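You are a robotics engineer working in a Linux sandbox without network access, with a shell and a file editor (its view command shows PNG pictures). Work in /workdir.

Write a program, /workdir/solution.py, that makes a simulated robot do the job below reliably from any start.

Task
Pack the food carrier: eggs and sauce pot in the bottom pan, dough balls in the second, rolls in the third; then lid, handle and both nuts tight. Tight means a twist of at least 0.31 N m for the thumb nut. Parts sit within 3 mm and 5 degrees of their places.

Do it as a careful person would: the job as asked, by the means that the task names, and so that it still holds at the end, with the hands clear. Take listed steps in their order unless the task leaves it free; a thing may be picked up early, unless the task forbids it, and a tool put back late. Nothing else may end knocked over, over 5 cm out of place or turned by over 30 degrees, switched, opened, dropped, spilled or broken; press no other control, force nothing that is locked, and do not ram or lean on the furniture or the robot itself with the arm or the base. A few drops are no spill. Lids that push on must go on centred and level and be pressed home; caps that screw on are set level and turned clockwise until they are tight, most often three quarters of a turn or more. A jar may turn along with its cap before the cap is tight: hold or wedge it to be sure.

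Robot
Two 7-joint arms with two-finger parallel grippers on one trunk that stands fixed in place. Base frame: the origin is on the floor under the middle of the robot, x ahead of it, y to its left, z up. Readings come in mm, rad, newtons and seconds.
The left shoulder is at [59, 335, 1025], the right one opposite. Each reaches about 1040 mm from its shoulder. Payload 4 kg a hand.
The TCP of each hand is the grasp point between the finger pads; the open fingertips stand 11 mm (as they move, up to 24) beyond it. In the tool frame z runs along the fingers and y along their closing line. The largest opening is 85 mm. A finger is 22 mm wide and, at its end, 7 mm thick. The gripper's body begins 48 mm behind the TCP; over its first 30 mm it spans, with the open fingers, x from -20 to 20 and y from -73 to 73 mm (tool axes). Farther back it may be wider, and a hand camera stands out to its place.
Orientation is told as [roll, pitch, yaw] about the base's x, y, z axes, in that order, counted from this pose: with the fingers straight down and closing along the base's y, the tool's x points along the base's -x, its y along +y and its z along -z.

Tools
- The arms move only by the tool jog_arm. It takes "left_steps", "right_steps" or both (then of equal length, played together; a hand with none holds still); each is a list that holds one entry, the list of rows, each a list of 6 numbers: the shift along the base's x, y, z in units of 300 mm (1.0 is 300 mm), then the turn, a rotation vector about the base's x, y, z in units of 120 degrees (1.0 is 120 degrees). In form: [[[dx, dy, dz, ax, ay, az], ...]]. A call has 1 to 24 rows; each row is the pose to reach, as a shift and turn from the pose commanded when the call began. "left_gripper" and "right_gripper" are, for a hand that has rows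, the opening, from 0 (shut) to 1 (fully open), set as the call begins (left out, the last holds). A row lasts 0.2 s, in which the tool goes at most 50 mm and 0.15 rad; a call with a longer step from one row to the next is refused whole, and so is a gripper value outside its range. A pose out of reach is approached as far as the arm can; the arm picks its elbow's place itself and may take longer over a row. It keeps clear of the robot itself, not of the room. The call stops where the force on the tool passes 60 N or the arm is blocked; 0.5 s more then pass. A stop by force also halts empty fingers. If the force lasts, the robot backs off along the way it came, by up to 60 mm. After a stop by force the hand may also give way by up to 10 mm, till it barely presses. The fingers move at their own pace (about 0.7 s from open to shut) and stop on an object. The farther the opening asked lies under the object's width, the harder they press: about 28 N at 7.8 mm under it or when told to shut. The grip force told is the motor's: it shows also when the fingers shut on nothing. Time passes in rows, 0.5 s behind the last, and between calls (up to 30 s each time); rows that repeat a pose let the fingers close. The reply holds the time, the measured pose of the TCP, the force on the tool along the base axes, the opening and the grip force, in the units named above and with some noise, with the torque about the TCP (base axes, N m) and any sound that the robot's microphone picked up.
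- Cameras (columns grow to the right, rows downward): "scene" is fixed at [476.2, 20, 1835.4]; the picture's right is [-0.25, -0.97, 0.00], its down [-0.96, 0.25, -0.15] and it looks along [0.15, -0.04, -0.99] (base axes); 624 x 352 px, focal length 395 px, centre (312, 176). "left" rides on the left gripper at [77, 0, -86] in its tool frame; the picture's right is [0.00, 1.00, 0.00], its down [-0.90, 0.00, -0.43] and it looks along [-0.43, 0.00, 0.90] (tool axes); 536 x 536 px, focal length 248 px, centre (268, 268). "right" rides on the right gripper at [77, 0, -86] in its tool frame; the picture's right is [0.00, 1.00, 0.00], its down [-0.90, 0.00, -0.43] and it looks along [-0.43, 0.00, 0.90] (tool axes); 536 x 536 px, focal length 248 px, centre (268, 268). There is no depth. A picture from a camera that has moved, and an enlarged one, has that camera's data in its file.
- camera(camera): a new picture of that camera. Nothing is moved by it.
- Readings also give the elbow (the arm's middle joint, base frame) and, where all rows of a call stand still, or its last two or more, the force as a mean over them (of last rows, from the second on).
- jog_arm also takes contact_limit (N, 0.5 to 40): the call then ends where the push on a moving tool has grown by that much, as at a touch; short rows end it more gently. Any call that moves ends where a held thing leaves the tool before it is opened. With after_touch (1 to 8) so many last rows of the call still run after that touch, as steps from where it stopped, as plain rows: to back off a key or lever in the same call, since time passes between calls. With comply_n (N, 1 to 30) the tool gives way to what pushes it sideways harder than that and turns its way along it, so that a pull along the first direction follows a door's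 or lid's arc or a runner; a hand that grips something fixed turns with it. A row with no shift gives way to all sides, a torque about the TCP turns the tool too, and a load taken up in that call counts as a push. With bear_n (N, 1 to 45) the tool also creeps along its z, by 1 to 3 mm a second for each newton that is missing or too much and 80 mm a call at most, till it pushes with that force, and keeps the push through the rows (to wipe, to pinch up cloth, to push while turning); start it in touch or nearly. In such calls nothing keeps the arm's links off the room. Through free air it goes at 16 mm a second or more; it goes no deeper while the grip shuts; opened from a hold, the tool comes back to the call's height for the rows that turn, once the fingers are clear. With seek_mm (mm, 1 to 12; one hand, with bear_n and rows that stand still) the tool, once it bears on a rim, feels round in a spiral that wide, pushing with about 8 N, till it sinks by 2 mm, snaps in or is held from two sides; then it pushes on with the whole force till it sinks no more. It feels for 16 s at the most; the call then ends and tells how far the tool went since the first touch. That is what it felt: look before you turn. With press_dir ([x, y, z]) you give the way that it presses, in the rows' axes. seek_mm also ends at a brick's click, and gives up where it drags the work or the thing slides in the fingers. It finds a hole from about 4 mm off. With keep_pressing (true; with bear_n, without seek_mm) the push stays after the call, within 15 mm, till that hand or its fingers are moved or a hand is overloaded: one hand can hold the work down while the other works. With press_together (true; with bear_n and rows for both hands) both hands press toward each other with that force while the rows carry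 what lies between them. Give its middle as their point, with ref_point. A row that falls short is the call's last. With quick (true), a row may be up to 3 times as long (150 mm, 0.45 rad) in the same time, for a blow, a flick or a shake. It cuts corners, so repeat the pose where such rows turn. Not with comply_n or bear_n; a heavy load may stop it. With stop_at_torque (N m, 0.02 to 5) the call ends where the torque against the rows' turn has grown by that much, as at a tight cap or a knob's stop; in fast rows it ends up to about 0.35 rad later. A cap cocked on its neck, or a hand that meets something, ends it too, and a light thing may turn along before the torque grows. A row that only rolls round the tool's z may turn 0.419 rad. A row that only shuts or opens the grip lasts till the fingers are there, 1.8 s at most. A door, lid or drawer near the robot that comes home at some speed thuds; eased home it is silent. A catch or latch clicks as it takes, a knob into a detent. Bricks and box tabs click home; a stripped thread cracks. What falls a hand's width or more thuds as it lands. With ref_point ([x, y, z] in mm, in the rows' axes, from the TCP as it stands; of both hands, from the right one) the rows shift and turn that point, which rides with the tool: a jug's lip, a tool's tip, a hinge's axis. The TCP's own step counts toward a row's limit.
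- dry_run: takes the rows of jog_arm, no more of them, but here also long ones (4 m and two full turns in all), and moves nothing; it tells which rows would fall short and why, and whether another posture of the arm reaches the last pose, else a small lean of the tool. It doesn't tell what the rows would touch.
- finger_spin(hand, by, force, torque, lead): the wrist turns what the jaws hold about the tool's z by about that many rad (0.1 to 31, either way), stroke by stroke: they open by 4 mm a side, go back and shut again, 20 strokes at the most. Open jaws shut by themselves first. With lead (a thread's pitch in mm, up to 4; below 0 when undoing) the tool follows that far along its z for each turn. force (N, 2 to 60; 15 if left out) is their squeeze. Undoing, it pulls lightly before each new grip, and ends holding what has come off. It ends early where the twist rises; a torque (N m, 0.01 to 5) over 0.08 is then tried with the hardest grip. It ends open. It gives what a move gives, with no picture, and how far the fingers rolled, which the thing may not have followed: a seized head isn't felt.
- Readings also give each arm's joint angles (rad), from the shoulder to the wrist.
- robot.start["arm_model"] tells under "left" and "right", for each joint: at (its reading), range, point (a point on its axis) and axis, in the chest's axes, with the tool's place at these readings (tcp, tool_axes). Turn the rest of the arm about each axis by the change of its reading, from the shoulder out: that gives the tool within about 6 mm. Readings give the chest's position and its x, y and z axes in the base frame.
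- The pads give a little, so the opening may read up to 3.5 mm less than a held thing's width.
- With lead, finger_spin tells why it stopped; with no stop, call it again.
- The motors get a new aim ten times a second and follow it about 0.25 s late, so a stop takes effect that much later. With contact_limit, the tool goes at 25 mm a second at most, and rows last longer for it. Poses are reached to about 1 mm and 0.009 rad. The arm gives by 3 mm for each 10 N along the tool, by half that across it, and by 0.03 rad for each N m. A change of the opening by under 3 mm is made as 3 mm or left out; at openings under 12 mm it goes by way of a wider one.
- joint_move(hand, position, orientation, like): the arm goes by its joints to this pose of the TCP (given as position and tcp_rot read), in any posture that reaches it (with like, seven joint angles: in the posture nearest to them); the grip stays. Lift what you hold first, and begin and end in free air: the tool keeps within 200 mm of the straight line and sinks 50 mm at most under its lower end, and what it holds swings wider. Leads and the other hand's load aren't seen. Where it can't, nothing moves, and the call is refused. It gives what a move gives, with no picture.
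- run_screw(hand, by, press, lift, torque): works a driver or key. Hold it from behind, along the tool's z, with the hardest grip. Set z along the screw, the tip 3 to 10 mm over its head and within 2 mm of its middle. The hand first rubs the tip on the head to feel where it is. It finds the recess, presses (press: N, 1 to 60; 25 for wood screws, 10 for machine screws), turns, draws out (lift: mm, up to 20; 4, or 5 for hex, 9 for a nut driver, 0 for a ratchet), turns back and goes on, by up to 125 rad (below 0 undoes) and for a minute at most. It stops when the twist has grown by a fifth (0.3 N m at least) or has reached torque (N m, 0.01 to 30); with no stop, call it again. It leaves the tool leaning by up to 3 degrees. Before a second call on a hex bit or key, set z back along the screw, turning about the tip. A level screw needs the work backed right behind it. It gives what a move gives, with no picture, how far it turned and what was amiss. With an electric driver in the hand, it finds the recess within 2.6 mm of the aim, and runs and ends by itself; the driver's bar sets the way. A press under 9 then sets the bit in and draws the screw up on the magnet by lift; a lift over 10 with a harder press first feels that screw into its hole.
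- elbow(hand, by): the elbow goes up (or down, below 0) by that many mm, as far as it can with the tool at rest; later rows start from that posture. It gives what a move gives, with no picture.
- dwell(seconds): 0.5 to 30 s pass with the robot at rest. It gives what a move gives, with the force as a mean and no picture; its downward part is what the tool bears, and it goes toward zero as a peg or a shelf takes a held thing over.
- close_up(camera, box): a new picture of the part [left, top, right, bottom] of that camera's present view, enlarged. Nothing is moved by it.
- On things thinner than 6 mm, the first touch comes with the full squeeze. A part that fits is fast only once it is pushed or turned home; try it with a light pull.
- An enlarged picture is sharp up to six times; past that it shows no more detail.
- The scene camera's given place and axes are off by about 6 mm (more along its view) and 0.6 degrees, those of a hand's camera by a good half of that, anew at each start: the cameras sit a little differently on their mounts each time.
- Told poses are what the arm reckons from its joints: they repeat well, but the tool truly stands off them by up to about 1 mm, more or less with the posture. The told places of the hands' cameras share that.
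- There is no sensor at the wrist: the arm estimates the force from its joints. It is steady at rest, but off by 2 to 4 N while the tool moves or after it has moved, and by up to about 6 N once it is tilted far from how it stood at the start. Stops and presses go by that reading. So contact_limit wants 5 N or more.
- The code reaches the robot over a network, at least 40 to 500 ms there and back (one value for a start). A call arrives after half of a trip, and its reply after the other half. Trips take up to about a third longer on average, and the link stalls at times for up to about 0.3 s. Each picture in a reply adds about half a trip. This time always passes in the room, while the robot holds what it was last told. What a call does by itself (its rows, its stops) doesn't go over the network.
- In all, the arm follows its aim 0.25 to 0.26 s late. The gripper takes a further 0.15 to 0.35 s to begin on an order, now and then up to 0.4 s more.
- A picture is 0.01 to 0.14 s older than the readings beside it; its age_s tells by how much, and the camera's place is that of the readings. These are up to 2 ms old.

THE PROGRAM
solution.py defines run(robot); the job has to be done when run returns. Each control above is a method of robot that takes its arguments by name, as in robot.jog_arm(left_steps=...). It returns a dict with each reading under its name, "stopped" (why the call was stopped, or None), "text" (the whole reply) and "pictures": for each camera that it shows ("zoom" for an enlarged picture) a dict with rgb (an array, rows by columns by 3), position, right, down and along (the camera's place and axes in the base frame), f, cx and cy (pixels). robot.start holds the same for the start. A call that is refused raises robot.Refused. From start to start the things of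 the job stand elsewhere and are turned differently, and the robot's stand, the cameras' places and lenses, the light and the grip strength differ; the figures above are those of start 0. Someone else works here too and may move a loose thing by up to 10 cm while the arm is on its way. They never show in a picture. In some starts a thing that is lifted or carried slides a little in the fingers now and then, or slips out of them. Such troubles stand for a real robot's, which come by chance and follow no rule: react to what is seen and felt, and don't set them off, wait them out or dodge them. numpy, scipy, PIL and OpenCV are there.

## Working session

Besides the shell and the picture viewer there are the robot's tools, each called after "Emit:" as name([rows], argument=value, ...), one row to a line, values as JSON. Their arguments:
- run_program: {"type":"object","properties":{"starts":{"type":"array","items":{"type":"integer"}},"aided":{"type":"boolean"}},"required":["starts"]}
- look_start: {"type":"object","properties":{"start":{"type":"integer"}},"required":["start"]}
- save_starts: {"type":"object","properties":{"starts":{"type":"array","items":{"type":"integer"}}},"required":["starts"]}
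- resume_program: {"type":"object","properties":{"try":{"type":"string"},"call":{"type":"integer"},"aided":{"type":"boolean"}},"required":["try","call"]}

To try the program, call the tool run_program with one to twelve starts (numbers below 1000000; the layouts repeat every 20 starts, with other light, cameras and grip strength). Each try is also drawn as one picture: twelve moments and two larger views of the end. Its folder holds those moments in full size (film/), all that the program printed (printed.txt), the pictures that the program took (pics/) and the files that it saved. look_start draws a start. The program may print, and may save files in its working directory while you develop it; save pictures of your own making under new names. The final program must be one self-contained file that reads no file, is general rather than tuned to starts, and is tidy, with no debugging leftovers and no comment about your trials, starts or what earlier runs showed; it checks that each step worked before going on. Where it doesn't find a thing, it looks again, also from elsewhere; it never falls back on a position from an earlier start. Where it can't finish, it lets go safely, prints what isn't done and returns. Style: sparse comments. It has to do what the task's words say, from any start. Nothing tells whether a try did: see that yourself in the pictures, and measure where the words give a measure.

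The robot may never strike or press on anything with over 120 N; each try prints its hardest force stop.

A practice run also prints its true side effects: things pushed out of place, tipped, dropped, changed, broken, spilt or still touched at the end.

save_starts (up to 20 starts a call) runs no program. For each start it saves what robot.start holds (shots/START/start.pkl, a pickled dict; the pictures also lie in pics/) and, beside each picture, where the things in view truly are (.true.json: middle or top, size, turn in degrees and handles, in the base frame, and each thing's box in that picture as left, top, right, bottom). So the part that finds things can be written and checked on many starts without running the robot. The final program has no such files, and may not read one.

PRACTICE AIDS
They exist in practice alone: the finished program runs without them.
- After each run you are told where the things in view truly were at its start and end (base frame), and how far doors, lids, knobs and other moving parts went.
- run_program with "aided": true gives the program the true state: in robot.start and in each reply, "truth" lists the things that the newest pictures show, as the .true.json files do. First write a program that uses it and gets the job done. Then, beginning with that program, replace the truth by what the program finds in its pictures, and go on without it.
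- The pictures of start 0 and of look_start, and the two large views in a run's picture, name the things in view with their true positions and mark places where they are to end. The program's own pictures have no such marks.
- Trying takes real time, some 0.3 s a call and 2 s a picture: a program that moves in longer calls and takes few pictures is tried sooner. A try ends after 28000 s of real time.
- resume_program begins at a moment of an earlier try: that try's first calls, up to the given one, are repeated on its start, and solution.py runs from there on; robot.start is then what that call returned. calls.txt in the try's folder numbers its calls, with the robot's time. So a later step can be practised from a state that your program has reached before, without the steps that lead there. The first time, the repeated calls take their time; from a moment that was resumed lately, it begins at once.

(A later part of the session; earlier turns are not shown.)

Emit:
run_program(starts=[1,6,9,2], aided=true)

```text
start 1: the program ran to its end; ended at 496 s after 427 calls; force stops 0; side effects: carrier ball broken; picture: runs/024_start1/film.png
truly, at the start (base frame, mm): stacking pan middle [629.0, 305.0, 757.0], turned -90.0 degrees; stacking pan middle [799.0, 305.0, 757.0], turned -90.0 degrees; boiled egg middle [594.0, -113.0, 748.0], turned -88.0 degrees; boiled egg middle [594.0, -198.0, 748.0], turned -88.0 degrees; sauce pot middle [594.0, -280.0, 747.0], turned -90.0 degrees; dough ball middle [678.0, -107.0, 745.0], turned -84.0 degrees; dough ball middle [678.0, -182.0, 745.0], turned -84.0 degrees; dough ball middle [678.0, -257.0, 745.0], turned -84.0 degrees; knotted roll middle [674.0, -345.0, 748.0], turned -90.0 degrees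; knotted roll middle [764.0, -345.0, 748.0], turned -90.0 degrees; carrier lid middle [804.0, -175.0, 742.0], turned -90.0 degrees; carrier handle middle [744.0, 450.0, 763.0], turned 0.0 degrees; thumb nut middle [614.0, 140.0, 736.0], turned -90.0 degrees; thumb nut middle [614.0, 75.0, 736.0], turned -90.0 degrees; carrier parts board middle [714.0, 40.0, 725.0], turned -90.0 degrees; bottom pan middle [789.0, 40.0, 839.0], turned -90.0 degrees
truly, at the end (base frame, mm): stacking pan middle [629.0, 305.0, 757.0], turned -90.0 degrees; stacking pan middle [799.0, 305.0, 757.0], turned -90.0 degrees; boiled egg middle [594.0, -113.0, 748.0], turned -88.0 degrees; boiled egg middle [594.0, -198.0, 748.0], turned -88.0 degrees; sauce pot middle [594.0, -280.0, 747.0], turned -90.0 degrees; dough ball middle [678.0, -101.0, 746.0], turned -73.0 degrees; dough ball middle [678.0, -179.0, 745.0], turned -80.0 degrees; dough ball middle [677.0, -257.0, 745.0], turned -77.0 degrees; knotted roll middle [674.0, -345.0, 748.0], turned -90.0 degrees; knotted roll middle [764.0, -345.0, 748.0], turned -90.0 degrees; carrier lid middle [804.0, -175.0, 742.0], turned -90.0 degrees; carrier handle middle [744.0, 450.0, 763.0], turned 0.0 degrees; thumb nut middle [614.0, 140.0, 736.0], turned -90.0 degrees; thumb nut middle [614.0, 75.0, 736.0], turned -90.0 degrees; carrier parts board middle [714.0, 40.0, 725.0], turned -90.0 degrees; bottom pan middle [789.0, 40.0, 839.0], turned -90.0 degrees
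calls 427 time 495.8 cpu 11

start 6: the program ran to its end; ended at 507 s after 425 calls; force stops 0; side effects: none; picture: runs/024_start6/film.png
truly, at the start (base frame, mm): stacking pan middle [629.0, 305.0, 757.0], turned -90.0 degrees; stacking pan middle [799.0, 305.0, 757.0], turned -90.0 degrees; boiled egg middle [594.0, -113.0, 748.0], turned -88.0 degrees; boiled egg middle [594.0, -198.0, 748.0], turned -88.0 degrees; sauce pot middle [594.0, -280.0, 747.0], turned -90.0 degrees; dough ball middle [678.0, -107.0, 745.0], turned -84.0 degrees; dough ball middle [678.0, -182.0, 745.0], turned -84.0 degrees; dough ball middle [678.0, -257.0, 745.0], turned -84.0 degrees; knotted roll middle [674.0, -345.0, 748.0], turned -90.0 degrees; knotted roll middle [764.0, -345.0, 748.0], turned -90.0 degrees; carrier lid middle [804.0, -175.0, 742.0], turned -90.0 degrees; carrier handle middle [744.0, 450.0, 763.0], turned 0.0 degrees; thumb nut middle [614.0, 140.0, 736.0], turned -90.0 degrees; thumb nut middle [614.0, 75.0, 736.0], turned -90.0 degrees; carrier parts board middle [714.0, 40.0, 725.0], turned -90.0 degrees
truly, at the end (base frame, mm): stacking pan middle [629.0, 305.0, 757.0], turned -90.0 degrees; stacking pan middle [799.0, 305.0, 757.0], turned -90.0 degrees; boiled egg middle [594.0, -113.0, 748.0], turned -88.0 degrees; boiled egg middle [594.0, -198.0, 748.0], turned -88.0 degrees; sauce pot middle [594.0, -280.0, 747.0], turned -90.0 degrees; dough ball middle [677.0, -106.0, 745.0], turned -70.0 degrees; dough ball middle [678.0, -182.0, 745.0], turned -77.0 degrees; dough ball middle [679.0, -258.0, 745.0], turned -79.0 degrees; knotted roll middle [674.0, -345.0, 748.0], turned -90.0 degrees; knotted roll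 middle [764.0, -345.0, 748.0], turned -90.0 degrees; carrier lid middle [804.0, -175.0, 742.0], turned -90.0 degrees; carrier handle middle [744.0, 450.0, 763.0], turned 0.0 degrees; thumb nut middle [614.0, 140.0, 736.0], turned -90.0 degrees; thumb nut middle [614.0, 75.0, 736.0], turned -90.0 degrees; carrier parts board middle [714.0, 40.0, 725.0], turned -90.0 degrees; bottom pan middle [789.0, 40.0, 839.0], turned -90.0 degrees
calls 425 time 506.6 cpu 10

start 9: the program ran to its end; ended at 623 s after 424 calls; force stops 0; side effects: none; picture: runs/024_start9/film.png
truly, at the start (base frame, mm): stacking pan middle [629.0, 305.0, 757.0], turned -90.0 degrees; stacking pan middle [799.0, 305.0, 757.0], turned -90.0 degrees; boiled egg middle [594.0, -113.0, 748.0], turned -88.0 degrees; boiled egg middle [594.0, -198.0, 748.0], turned -88.0 degrees; sauce pot middle [594.0, -280.0, 747.0], turned -90.0 degrees; dough ball middle [678.0, -107.0, 745.0], turned -84.0 degrees; dough ball middle [678.0, -182.0, 745.0], turned -84.0 degrees; dough ball middle [678.0, -257.0, 745.0], turned -84.0 degrees; knotted roll middle [674.0, -345.0, 748.0], turned -90.0 degrees; knotted roll middle [764.0, -345.0, 748.0], turned -90.0 degrees; carrier lid middle [804.0, -175.0, 742.0], turned -90.0 degrees; carrier handle middle [744.0, 450.0, 763.0], turned 0.0 degrees; thumb nut middle [614.0, 140.0, 736.0], turned -90.0 degrees; thumb nut middle [614.0, 75.0, 736.0], turned -90.0 degrees
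truly, at the end (base frame, mm): stacking pan middle [629.0, 305.0, 757.0], turned -90.0 degrees; stacking pan middle [799.0, 305.0, 757.0], turned -90.0 degrees; boiled egg middle [594.0, -113.0, 748.0], turned -88.0 degrees; boiled egg middle [594.0, -198.0, 748.0], turned -88.0 degrees; sauce pot middle [594.0, -280.0, 747.0], turned -90.0 degrees; dough ball middle [679.0, -106.0, 745.0], turned -60.0 degrees; dough ball middle [679.0, -185.0, 746.0], turned -77.0 degrees; dough ball middle [678.0, -259.0, 745.0], turned -78.0 degrees; knotted roll middle [674.0, -345.0, 748.0], turned -90.0 degrees; knotted roll middle [764.0, -345.0, 748.0], turned -90.0 degrees; carrier lid middle [804.0, -175.0, 742.0], turned -90.0 degrees; carrier handle middle [744.0, 450.0, 763.0], turned 0.0 degrees; thumb nut middle [614.0, 140.0, 736.0], turned -90.0 degrees; thumb nut middle [614.0, 75.0, 736.0], turned -90.0 degrees; carrier parts board middle [714.0, 40.0, 725.0], turned -90.0 degrees; bottom pan middle [789.0, 40.0, 839.0], turned -90.0 degrees
calls 424 time 622.4 cpu 10

start 2: the program ran to its end; ended at 538 s after 429 calls; force stops 0; side effects: none; picture: runs/024_start2/film.png
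truly, at the start (base frame, mm): stacking pan middle [629.0, 305.0, 757.0], turned -90.0 degrees; stacking pan middle [799.0, 305.0, 757.0], turned -90.0 degrees; boiled egg middle [594.0, -113.0, 748.0], turned -88.0 degrees; boiled egg middle [594.0, -198.0, 748.0], turned -88.0 degrees; sauce pot middle [594.0, -280.0, 747.0], turned -90.0 degrees; dough ball middle [678.0, -107.0, 745.0], turned -84.0 degrees; dough ball middle [678.0, -182.0, 745.0], turned -84.0 degrees; dough ball middle [678.0, -257.0, 745.0], turned -84.0 degrees; knotted roll middle [674.0, -345.0, 748.0], turned -90.0 degrees; knotted roll middle [764.0, -345.0, 748.0], turned -90.0 degrees; carrier lid middle [804.0, -175.0, 742.0], turned -90.0 degrees; carrier handle middle [744.0, 450.0, 763.0], turned 0.0 degrees; thumb nut middle [614.0, 140.0, 736.0], turned -90.0 degrees; thumb nut middle [614.0, 75.0, 736.0], turned -90.0 degrees; carrier parts board middle [714.0, 40.0, 725.0], turned -90.0 degrees; bottom pan middle [789.0, 40.0, 839.0], turned -90.0 degrees
truly, at the end (base frame, mm): stacking pan middle [629.0, 305.0, 757.0], turned -90.0 degrees; stacking pan middle [799.0, 305.0, 757.0], turned -90.0 degrees; boiled egg middle [594.0, -113.0, 748.0], turned -88.0 degrees; boiled egg middle [594.0, -198.0, 748.0], turned -88.0 degrees; sauce pot middle [594.0, -280.0, 747.0], turned -90.0 degrees; dough ball middle [676.0, -106.0, 745.0], turned -70.0 degrees; dough ball middle [677.0, -182.0, 745.0], turned -77.0 degrees; dough ball middle [678.0, -257.0, 745.0], turned -79.0 degrees; knotted roll middle [674.0, -345.0, 748.0], turned -90.0 degrees; knotted roll middle [764.0, -345.0, 748.0], turned -90.0 degrees; carrier lid middle [804.0, -175.0, 742.0], turned -90.0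 degrees; carrier handle middle [744.0, 450.0, 763.0], turned 0.0 degrees; thumb nut middle [614.0, 140.0, 736.0], turned -90.0 degrees; thumb nut middle [614.0, 75.0, 736.0], turned -90.0 degrees; carrier parts board middle [714.0, 40.0, 725.0], turned -90.0 degrees; bottom pan middle [789.0, 40.0, 839.0], turned -90.0 degrees
calls 429 time 538.2 cpu 10
```

```bash
cd /workdir; for s in 1 6 9 2; do echo s$s; grep -h RES runs/024_start$s/trace.txt | cut -c5-150 | sort -s -k1,1; done
```

```text
s1
d39 304 40.0/0.7! t 2.4 39.6/0.8 up 39.6/1.3 39.6/0.6 lag 0
d39 326 39.6/1.5 t 1.2 39.6/0.8 up 39.6/0.9 39.6/1.1 lag -0
d39 348 39.1/2.4 t 1.4 39.1/1.5 up 38.9/1.5 38.9/1.1 lag 1
d39 370 38.9/2.0 t 1.5 38.9/1.4 up 38.9/1.0 38.9/1.2 lag 0
d39 393 38.9/1.3 t 1.4 38.9/0.9 up 38.9/1.1 38.9/1.3 lag 0
d39 415 39.1/2.2 t 1.2 38.9/1.5 up 38.9/1.2 38.9/1.5 lag 0
d39wide 315 38.9/1.5 t 1.6 38.9/1.0 up 38.9/2.1 38.9/2.1 lag -0
d39wide 337 39.6/1.3 t 1.7 39.6/0.9 up 39.6/1.7 39.6/1.1 lag 0
d39wide 359 39.1/1.8 t 1.6 39.1/1.1 up 39.1/0.7 39.1/1.1 lag 0
d39wide 382 46.7/0.0 t 1.8 39.1/0.8! 39.1/1.0 up 39.1/0.8 39.1/0.7 lag 1
d39wide 404 39.6/0.1! t 2.4 39.6/0.9 up 39.6/0.7 39.6/0.9 lag -0
d39wide 426 39.6/1.4 t 1.6 39.6/1.6 up 39.6/1.6 39.6/1.5 lag 1
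d40 171 40.7/1.8 t 1.4 40.7/1.2 up 40.7/1.2 40.7/1.2 lag 1
d40 193 40.7/1.4! t 2.1 40.7/1.1 up 40.5/0.9 40.5/0.2 lag -0
d40 215 40.5/1.5 t 1.2 40.5/1.3 up 40.5/0.8 40.5/1.4 lag 0
d40 237 40.5/1.4 t 1.2 40.5/1.0 up 40.5/0.7 40.5/1.0 lag 1
d40 259 40.5/1.1 t 1.4 40.5/0.8 up 40.5/1.0 40.5/0.6 lag -0
d40 281 39.6/1.3 t 1.4 39.6/0.9 up 39.6/1.3 39.6/1.5 lag 1
d40wide 182 40.0/2.3 t 1.8 40.0/2.0 up 40.0/2.1 40.0/2.0 lag 0
d40wide 204 40.0/1.3 t 2.0 40.0/1.4 up 40.0/1.0 40.0/1.1 lag 0
d40wide 226 40.0/2.0 t 1.4 40.0/1.5 up 40.0/1.1 40.0/1.0 lag 0
d40wide 248 39.6/1.7 t 1.8 39.6/1.5 up 39.6/1.4 39.6/1.1 lag -0
d40wide 270 40.5/1.0 t 1.4 40.5/0.8 up 40.5/0.8 40.5/1.2 lag -0
d40wide 292 39.6/1.2 t 1.5 39.6/1.5 up 39.6/0.5 39.6/1.5 lag -0
w37 33 free 37.5 39.1/3.6 Fz 11.1 39.1/3.6 up 38.4/1.5 38.4/2.0 lag 7
w37 59 free 37.5 38.4/1.3 Fz 0.8 37.3/7.5 38.4/2.0! 38.4/0.9 up 38.4/1.1 38.4/1.2 lag -0
w37 83 free 37.5 38.9/3.8 Fz 9.3 38.4/2.8 up 38.0/0.6 38.0/0.8 lag 4
w37 109 free 38.0 36.8/18.9 Fz 5.3 38.9/3.2! 38.0/0.4 38.0/0.6 up 38.0/0.9 38.0/1.5 lag -0
w37 134 free 38.0 44.4/2.3 Fz 1.8 37.5/1.0 37.5/0.4 up 37.5/1.3 37.5/1.7 lag -1
w37 159 free 38.0 47.6/0.0 Fz 2.1 38.0/1.9 38.0/1.0 up 38.0/0.7 38.0/1.2 lag -1
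w39 21 free 39.1 35.6/14.8 Fz 6.9 48.1/1.9! 39.6/1.9 39.6/1.8 up 39.6/1.3 39.6/2.1 lag 1
w39 45 free 39.1 40.0/0.9 Fz -0.3 40.0/0.7 up 40.0/1.3 40.0/1.3 lag -2
w39 71 free 39.1 38.9/2.0 Fz 3.6 38.9/1.4 up 38.4/0.7 38.9/0.3 lag 1
w39 95 free 38.9 39.6/1.4 Fz 3.3 39.1/0.8 up 39.1/0.5 39.1/0.7 lag -0
w39 121 free 38.9 39.6/1.7 Fz 4.4 39.1/1.1 up 38.9/0.0 38.9/0.1 lag 17
w39 146 free 39.6 40.0/0.8 Fz 2.4 40.0/1.2 up 40.0/0.3 40.0/0.8 lag -1
s6
d39 303 39.6/2.7 t 1.3 40.0/2.0 up 39.6/2.4 39.6/1.2 lag -0
d39 325 39.6/2.0 t 1.4 39.6/2.1 up 39.6/1.6 39.6/1.7 lag -1
d39 347 40.0/2.0 t 1.3 40.0/1.8 up 40.0/1.2 40.0/2.1 lag -0
d39 369 40.0/1.9 t 1.4 40.0/2.1 up 40.0/1.6 40.0/1.2 lag 0
d39 391 40.0/2.5 t 1.2 39.6/2.2 up 39.6/1.7 39.6/1.8 lag 1
d39 413 38.3/1.7 t 1.4 38.3/0.8 up 38.3/0.9 38.3/1.6 lag -0
d39wide 314 39.6/1.9 t 1.4 40.0/2.2 up 39.6/1.9 39.6/2.4 lag 0
d39wide 336 40.0/1.7 t 1.6 40.0/2.2 up 40.0/1.8 40.0/2.4 lag -0
d39wide 358 39.2/3.2 t 1.7 39.2/2.7 up 39.2/1.8 39.2/2.2 lag 0
d39wide 380 39.6/2.4 t 1.6 39.6/2.8 up 39.6/2.4 39.6/2.2 lag -0
d39wide 402 39.2/0.6! t 2.5 39.2/0.3 up 39.2/0.5 39.2/1.3 lag 0
d39wide 424 39.2/1.1 t 1.7 39.2/1.4 up 39.2/0.6 39.2/0.7 lag 0
d40 169 40.0/3.3 t 1.2 40.0/1.8 up 40.0/2.5 40.0/1.3 lag 1
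d40 191 40.9/2.3 t 1.2 40.9/1.4 up 40.3/1.7 40.3/1.3 lag 0
d40 213 40.0/1.7 t 1.6 40.0/1.9 up 40.0/1.8 40.0/1.4 lag 0
d40 235 40.9/1.0 t 1.4 40.9/1.1 up 40.9/1.0 40.9/1.5 lag -0
d40 257 40.9/1.9 t 1.2 40.3/1.5 up 40.3/0.9 40.3/1.7 lag 0
d40 280 40.3/3.9 t 1.2 40.0/1.6 up 40.0/1.2 40.0/1.7 lag 1
d40wide 180 40.0/1.9 t 2.0 40.0/1.7 up 40.0/2.1 40.0/2.2 lag 1
d40wide 202 40.9/1.1 t 2.2 40.9/1.3 up 40.9/1.9 40.9/1.5 lag -0
d40wide 224 40.3/1.3 t 1.8 40.3/1.3 up 40.3/1.3 40.3/0.9 lag 1
d40wide 246 40.0/2.4 t 1.6 40.0/1.6 up 39.6/1.5 39.6/1.8 lag 1
d40wide 269 49.7/0.3! t 2.3 40.9/1.5 40.9/0.6 up 40.3/1.1 40.3/1.5 lag 1
d40wide 291 40.0/1.6 t 1.7 40.0/1.1 up 40.0/1.7 40.0/1.8 lag 0
w37 31 free 37.3 39.2/5.4 Fz 9.8 38.9/4.8 up 38.3/2.5! 38.3/2.5 lag 7
w37 56 free 37.6 39.6/4.4 Fz 9.7 38.9/3.0 38.9/2.5 up 38.9/2.4 38.9/2.4 lag 4
w37 84 free 37.6 39.6/5.3 Fz 9.2 38.9/2.7 38.9/2.5 up 38.3/2.3 38.3/1.7 lag 5
w37 109 free 37.6 38.9/3.8 Fz 5.5 38.3/2.6 up 38.0/0.9 38.0/1.3 lag 3
w37 133 free 37.3 38.3/3.1 Fz 6.5 38.0/2.1 up 38.0/1.1 38.0/1.7 lag 4
w37 157 free 37.3 38.3/3.9 Fz 6.9 38.3/3.1 up 37.6/1.4 37.6/1.4 lag 4
w39 19 free 39.2 40.9/4.0 Fz 9.3 40.9/3.0 up 39.2/0.0! 39.2/0.0 lag 19
w39 43 free 39.2 40.3/3.4 Fz 6.2 40.0/2.2 up 39.6/1.9! 39.6/1.6 lag 3
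w39 71 free 39.6 40.0/2.8 Fz 4.4 41.9/0.1! 49.1/0.1 40.0/1.2 40.0/1.6 up 40.0/1.1 40.0/1.9 lag 1
w39 97 free 39.2 35.3/16.7 Fz 3.5 39.6/0.8! 39.6/1.0 up 39.6/0.0 39.6/1.1 lag -1
w39 121 free 39.2 40.0/2.4 Fz 4.1 39.6/1.5 up 39.2/0.7 39.6/0.9 lag 3
w39 145 free 38.9 39.6/2.3 Fz 5.9 39.6/2.1 up 39.2/0.7 39.2/0.6 lag 2
s9
d39 301 40.2/2.6 t 1.6 40.2/1.8 up 40.2/2.3 40.2/2.0 lag 1
d39 324 39.4/1.9 t 1.7 39.4/1.0 up 39.4/1.8 39.4/1.2 lag 1
d39 346 39.4/0.6 t 1.7 39.8/0.7 up 39.8/1.1 39.8/0.6 lag 1
d39 368 39.4/0.7 t 1.7 39.4/1.3 up 39.4/1.3 39.4/1.7 lag 0
d39 390 39.4/1.2 t 2.3 39.4/1.4 up 39.4/0.7 39.4/1.8 lag 1
d39 412 39.4/1.2 t 1.7 39.4/1.5 up 39.4/1.0 39.4/1.4 lag 0
d39wide 313 34.3/16.4 t 1.9 39.8/1.0! 39.8/0.8 up 39.8/1.1 39.8/1.1 lag 0
d39wide 335 39.8/1.6 t 1.7 39.4/0.9 up 39.4/0.8 39.4/0.5 lag 0
d39wide 357 39.8/1.0 t 1.8 39.8/1.1 up 39.8/0.9 39.8/1.2 lag 0
d39wide 379 39.4/1.2 t 1.9 39.4/1.1 up 39.4/1.0 39.4/0.4 lag 0
d39wide 401 39.4/1.6 t 2.1 39.4/1.6 up 39.4/0.5 39.4/1.0 lag 1
d39wide 423 39.8/1.1 t 1.6 39.8/1.0 up 39.8/0.6 39.8/1.0 lag -0
d40 164 41.0/1.2 t 2.3 41.0/1.3 up 41.0/1.4 41.0/1.0 lag 1
d40 187 41.0/1.5 t 1.5 40.6/1.6! 40.6/1.5 up 40.6/1.9 40.6/1.6 lag 1
d40 210 39.4/11.5 t 1.4 40.6/0.5! 40.6/0.6 up 40.6/0.4 40.6/0.1 lag 0
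d40 233 40.6/0.5 t 1.4 40.6/0.5 up 40.6/0.5 40.6/0.7 lag 0
d40 255 40.6/0.1! t 2.5 41.0/0.6 up 41.0/0.6 41.0/0.7 lag 0
d40 278 40.6/0.6 t 1.4 40.6/1.1 up 40.6/1.1 40.6/1.1 lag 0
d40wide 175 41.0/1.8! t 2.5 40.6/2.2 up 40.6/1.6 40.6/1.6 lag 0
d40wide 198 41.0/1.4 t 1.7 41.0/1.3 up 41.0/1.1 41.0/1.5 lag 0
d40wide 222 33.5/9.0 t 2.4 40.2/0.3! 40.6/0.9 up 40.2/0.3 40.2/0.1 lag 0
d40wide 244 41.0/1.4 t 1.7 41.0/0.9 up 41.0/1.5 41.0/1.0 lag 1
d40wide 267 34.3/0.1 t 2.0 40.6/0.4! 40.6/1.2 up 40.6/0.4 40.6/1.2 lag 1
d40wide 289 38.6/2.3 t 1.6 38.6/1.7 up 38.6/1.1 38.6/1.6 lag 0
w37 31 free 37.1 38.6/4.4 Fz 13.6 38.6/4.3 up 37.8/2.4 37.4/1.5 lag 10
w37 56 free 37.4 38.6/4.6 Fz 11.4 38.2/2.8 up 37.8/1.5 37.8/1.8 lag 1
w37 80 free 37.1 38.6/4.7 Fz 10.7 38.6/5.3 up 37.1/0.1 37.1/0.1 lag 18
w37 104 free 37.1 38.2/3.5 Fz 8.9 37.8/3.7 up 37.4/1.1 37.4/1.4 lag 4
w37 128 free 37.1 38.2/3.6 Fz 5.4 38.2/2.7 up 37.4/1.2 37.4/1.5 lag 4
w37 152 free 37.1 37.8/2.5 Fz 6.5 37.8/2.1 up 37.4/0.9 37.4/0.4 lag 5
w39 19 free 39.4 41.0/4.7 Fz 11.7 41.0/3.5 up 39.4/0.0! 39.4/0.1 lag 18
w39 44 free 39.8 32.8/11.5 Fz 7.4 39.8/0.8 39.8/1.9 up 39.8/0.5 39.8/1.0 lag -0
w39 68 free 38.6 39.8/2.6 Fz 5.3 39.8/1.8 up 39.4/1.0 39.4/1.0 lag 3
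w39 92 free 39.4 40.2/3.0 Fz 6.7 40.2/2.9 up 39.4/0.0 39.4/0.1 lag 17
w39 116 free 39.8 39.8/0.3 Fz 0.6 39.8/0.3 up 39.8/0.8 39.8/1.3 lag -1
w39 140 free 39.8 39.4/0.1 Fz 1.7 39.8/0.7 up 39.8/0.9 39.8/0.3 lag -3
s2
d39 305 40.3/2.3 t 1.2 40.3/1.3 up 40.0/1.6 40.0/1.9 lag 0
d39 329 40.0/2.3 t 1.5 40.0/1.7 up 39.7/2.5 39.7/2.4 lag 2
d39 351 39.7/2.5 t 1.5 40.0/2.7 up 39.7/1.6 39.7/1.7 lag 1
d39 373 40.0/1.9 t 1.5 40.0/1.7 up 39.7/1.5 39.7/1.8 lag 0
d39 395 39.7/2.3 t 1.3 39.7/2.0 up 39.7/2.2 39.7/1.4 lag 0
d39 417 40.0/1.7 t 2.1 40.0/1.8 up 40.0/1.5 40.0/1.7 lag 0
d39wide 318 38.9/16.4 t 2.0 48.4/0.1! 39.7/2.6 39.7/2.6 up 39.7/2.2 39.7/2.2 lag 3
d39wide 340 40.0/1.2! t 2.8 40.0/1.7 up 40.0/2.0 40.0/1.5 lag 1
d39wide 362 40.0/1.7 t 1.5 40.0/1.5 up 40.0/2.0 40.0/1.4 lag -0
d39wide 384 40.0/1.9 t 1.6 40.0/1.8 up 40.0/1.1 40.0/1.6 lag 0
d39wide 406 40.0/2.1 t 1.5 40.0/2.0 up 40.0/1.5 39.7/1.8 lag 1
d39wide 428 39.7/2.0 t 1.8 39.7/1.7 up 39.7/2.1 39.7/1.9 lag 1
d40 166 40.9/2.2 t 1.2 40.9/1.7 up 40.9/1.8 40.9/1.8 lag -1
d40 188 40.9/1.5! t 2.4 40.9/1.5 up 40.9/1.2 40.9/1.5 lag 0
d40 212 40.9/2.5 t 1.5 40.9/1.5 up 40.9/0.8 40.9/1.2 lag 1
d40 234 40.9/1.6! t 2.2 40.9/1.6 up 40.9/1.0 40.9/1.6 lag 1
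d40 259 41.2/0.9 t 1.5 34.8/12.6! 40.3/1.0 40.3/1.0 up 40.3/0.8 40.3/1.1 lag 0
d40 282 49.9/0.3 t 2.1 40.9/2.3 40.3/0.8 up 40.3/0.6 40.3/1.2 lag 1
d40wide 177 40.9/1.7! t 2.4 40.9/1.4 up 40.9/1.0 40.9/0.5 lag 2
d40wide 201 41.2/1.4 t 1.4 49.6/0.0! 40.3/1.8 40.3/0.6 up 40.3/1.7 40.3/1.9 lag -0
d40wide 223 40.9/1.8 t 2.4 40.9/1.4 up 40.9/1.4 40.9/1.1 lag 0
d40wide 246 41.2/1.6 t 1.5 40.9/1.2! 40.9/1.0 up 40.9/1.3 40.9/1.4 lag 0
d40wide 270 40.9/0.9 t 1.7 40.9/0.5 up 40.3/0.6 40.3/0.4 lag 0
d40wide 293 40.9/0.7 t 1.4 40.9/0.5 up 40.9/1.2 40.9/1.0 lag 1
w37 31 free 37.7 39.7/4.6 Fz 13.4 39.7/4.8 up 38.3/1.3 38.3/1.4 lag 9
w37 56 free 38.0 40.0/5.5 Fz 13.6 39.7/5.0 up 38.9/1.8! 38.9/1.8 lag 5
w37 82 free 37.7 39.7/4.1 Fz 11.4 38.9/2.7 38.9/2.7 up 38.3/2.0 38.9/1.8 lag 6
w37 106 free 37.7 39.1/4.6 Fz 10.1 38.9/3.6 up 38.3/1.4 38.3/2.1 lag 4
w37 130 free 37.7 39.1/3.3 Fz 11.4 38.9/3.5 up 38.3/1.7 38.3/1.7 lag 6
w37 154 free 37.7 39.1/4.3 Fz 11.6 38.9/3.4 up 38.0/0.9 38.3/1.5 lag 7
w39 19 free 39.1 40.9/4.7 Fz 11.6 41.2/4.0 up 40.0/1.5 40.0/0.4 lag 7
w39 44 free 39.1 40.9/4.0 Fz 9.0 40.0/2.1 40.0/2.1 up 40.0/1.8 40.0/1.9 lag 1
w39 69 free 39.7 39.7/2.6 Fz 6.6 40.0/2.1! 40.0/1.3 up 40.0/1.1 40.0/1.6 lag -1
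w39 94 free 39.7 40.3/2.9 Fz 6.1 40.3/1.8 up 39.7/0.0 39.7/0.1 lag 17
w39 118 free 39.1 40.3/2.9 Fz 8.9 40.0/2.4 up 39.7/0.8 39.7/1.5 lag 3
w39 142 free 39.1 40.3/2.9 Fz 8.1 40.0/3.0 up 39.7/0.8 39.7/1.0 lag 4
```

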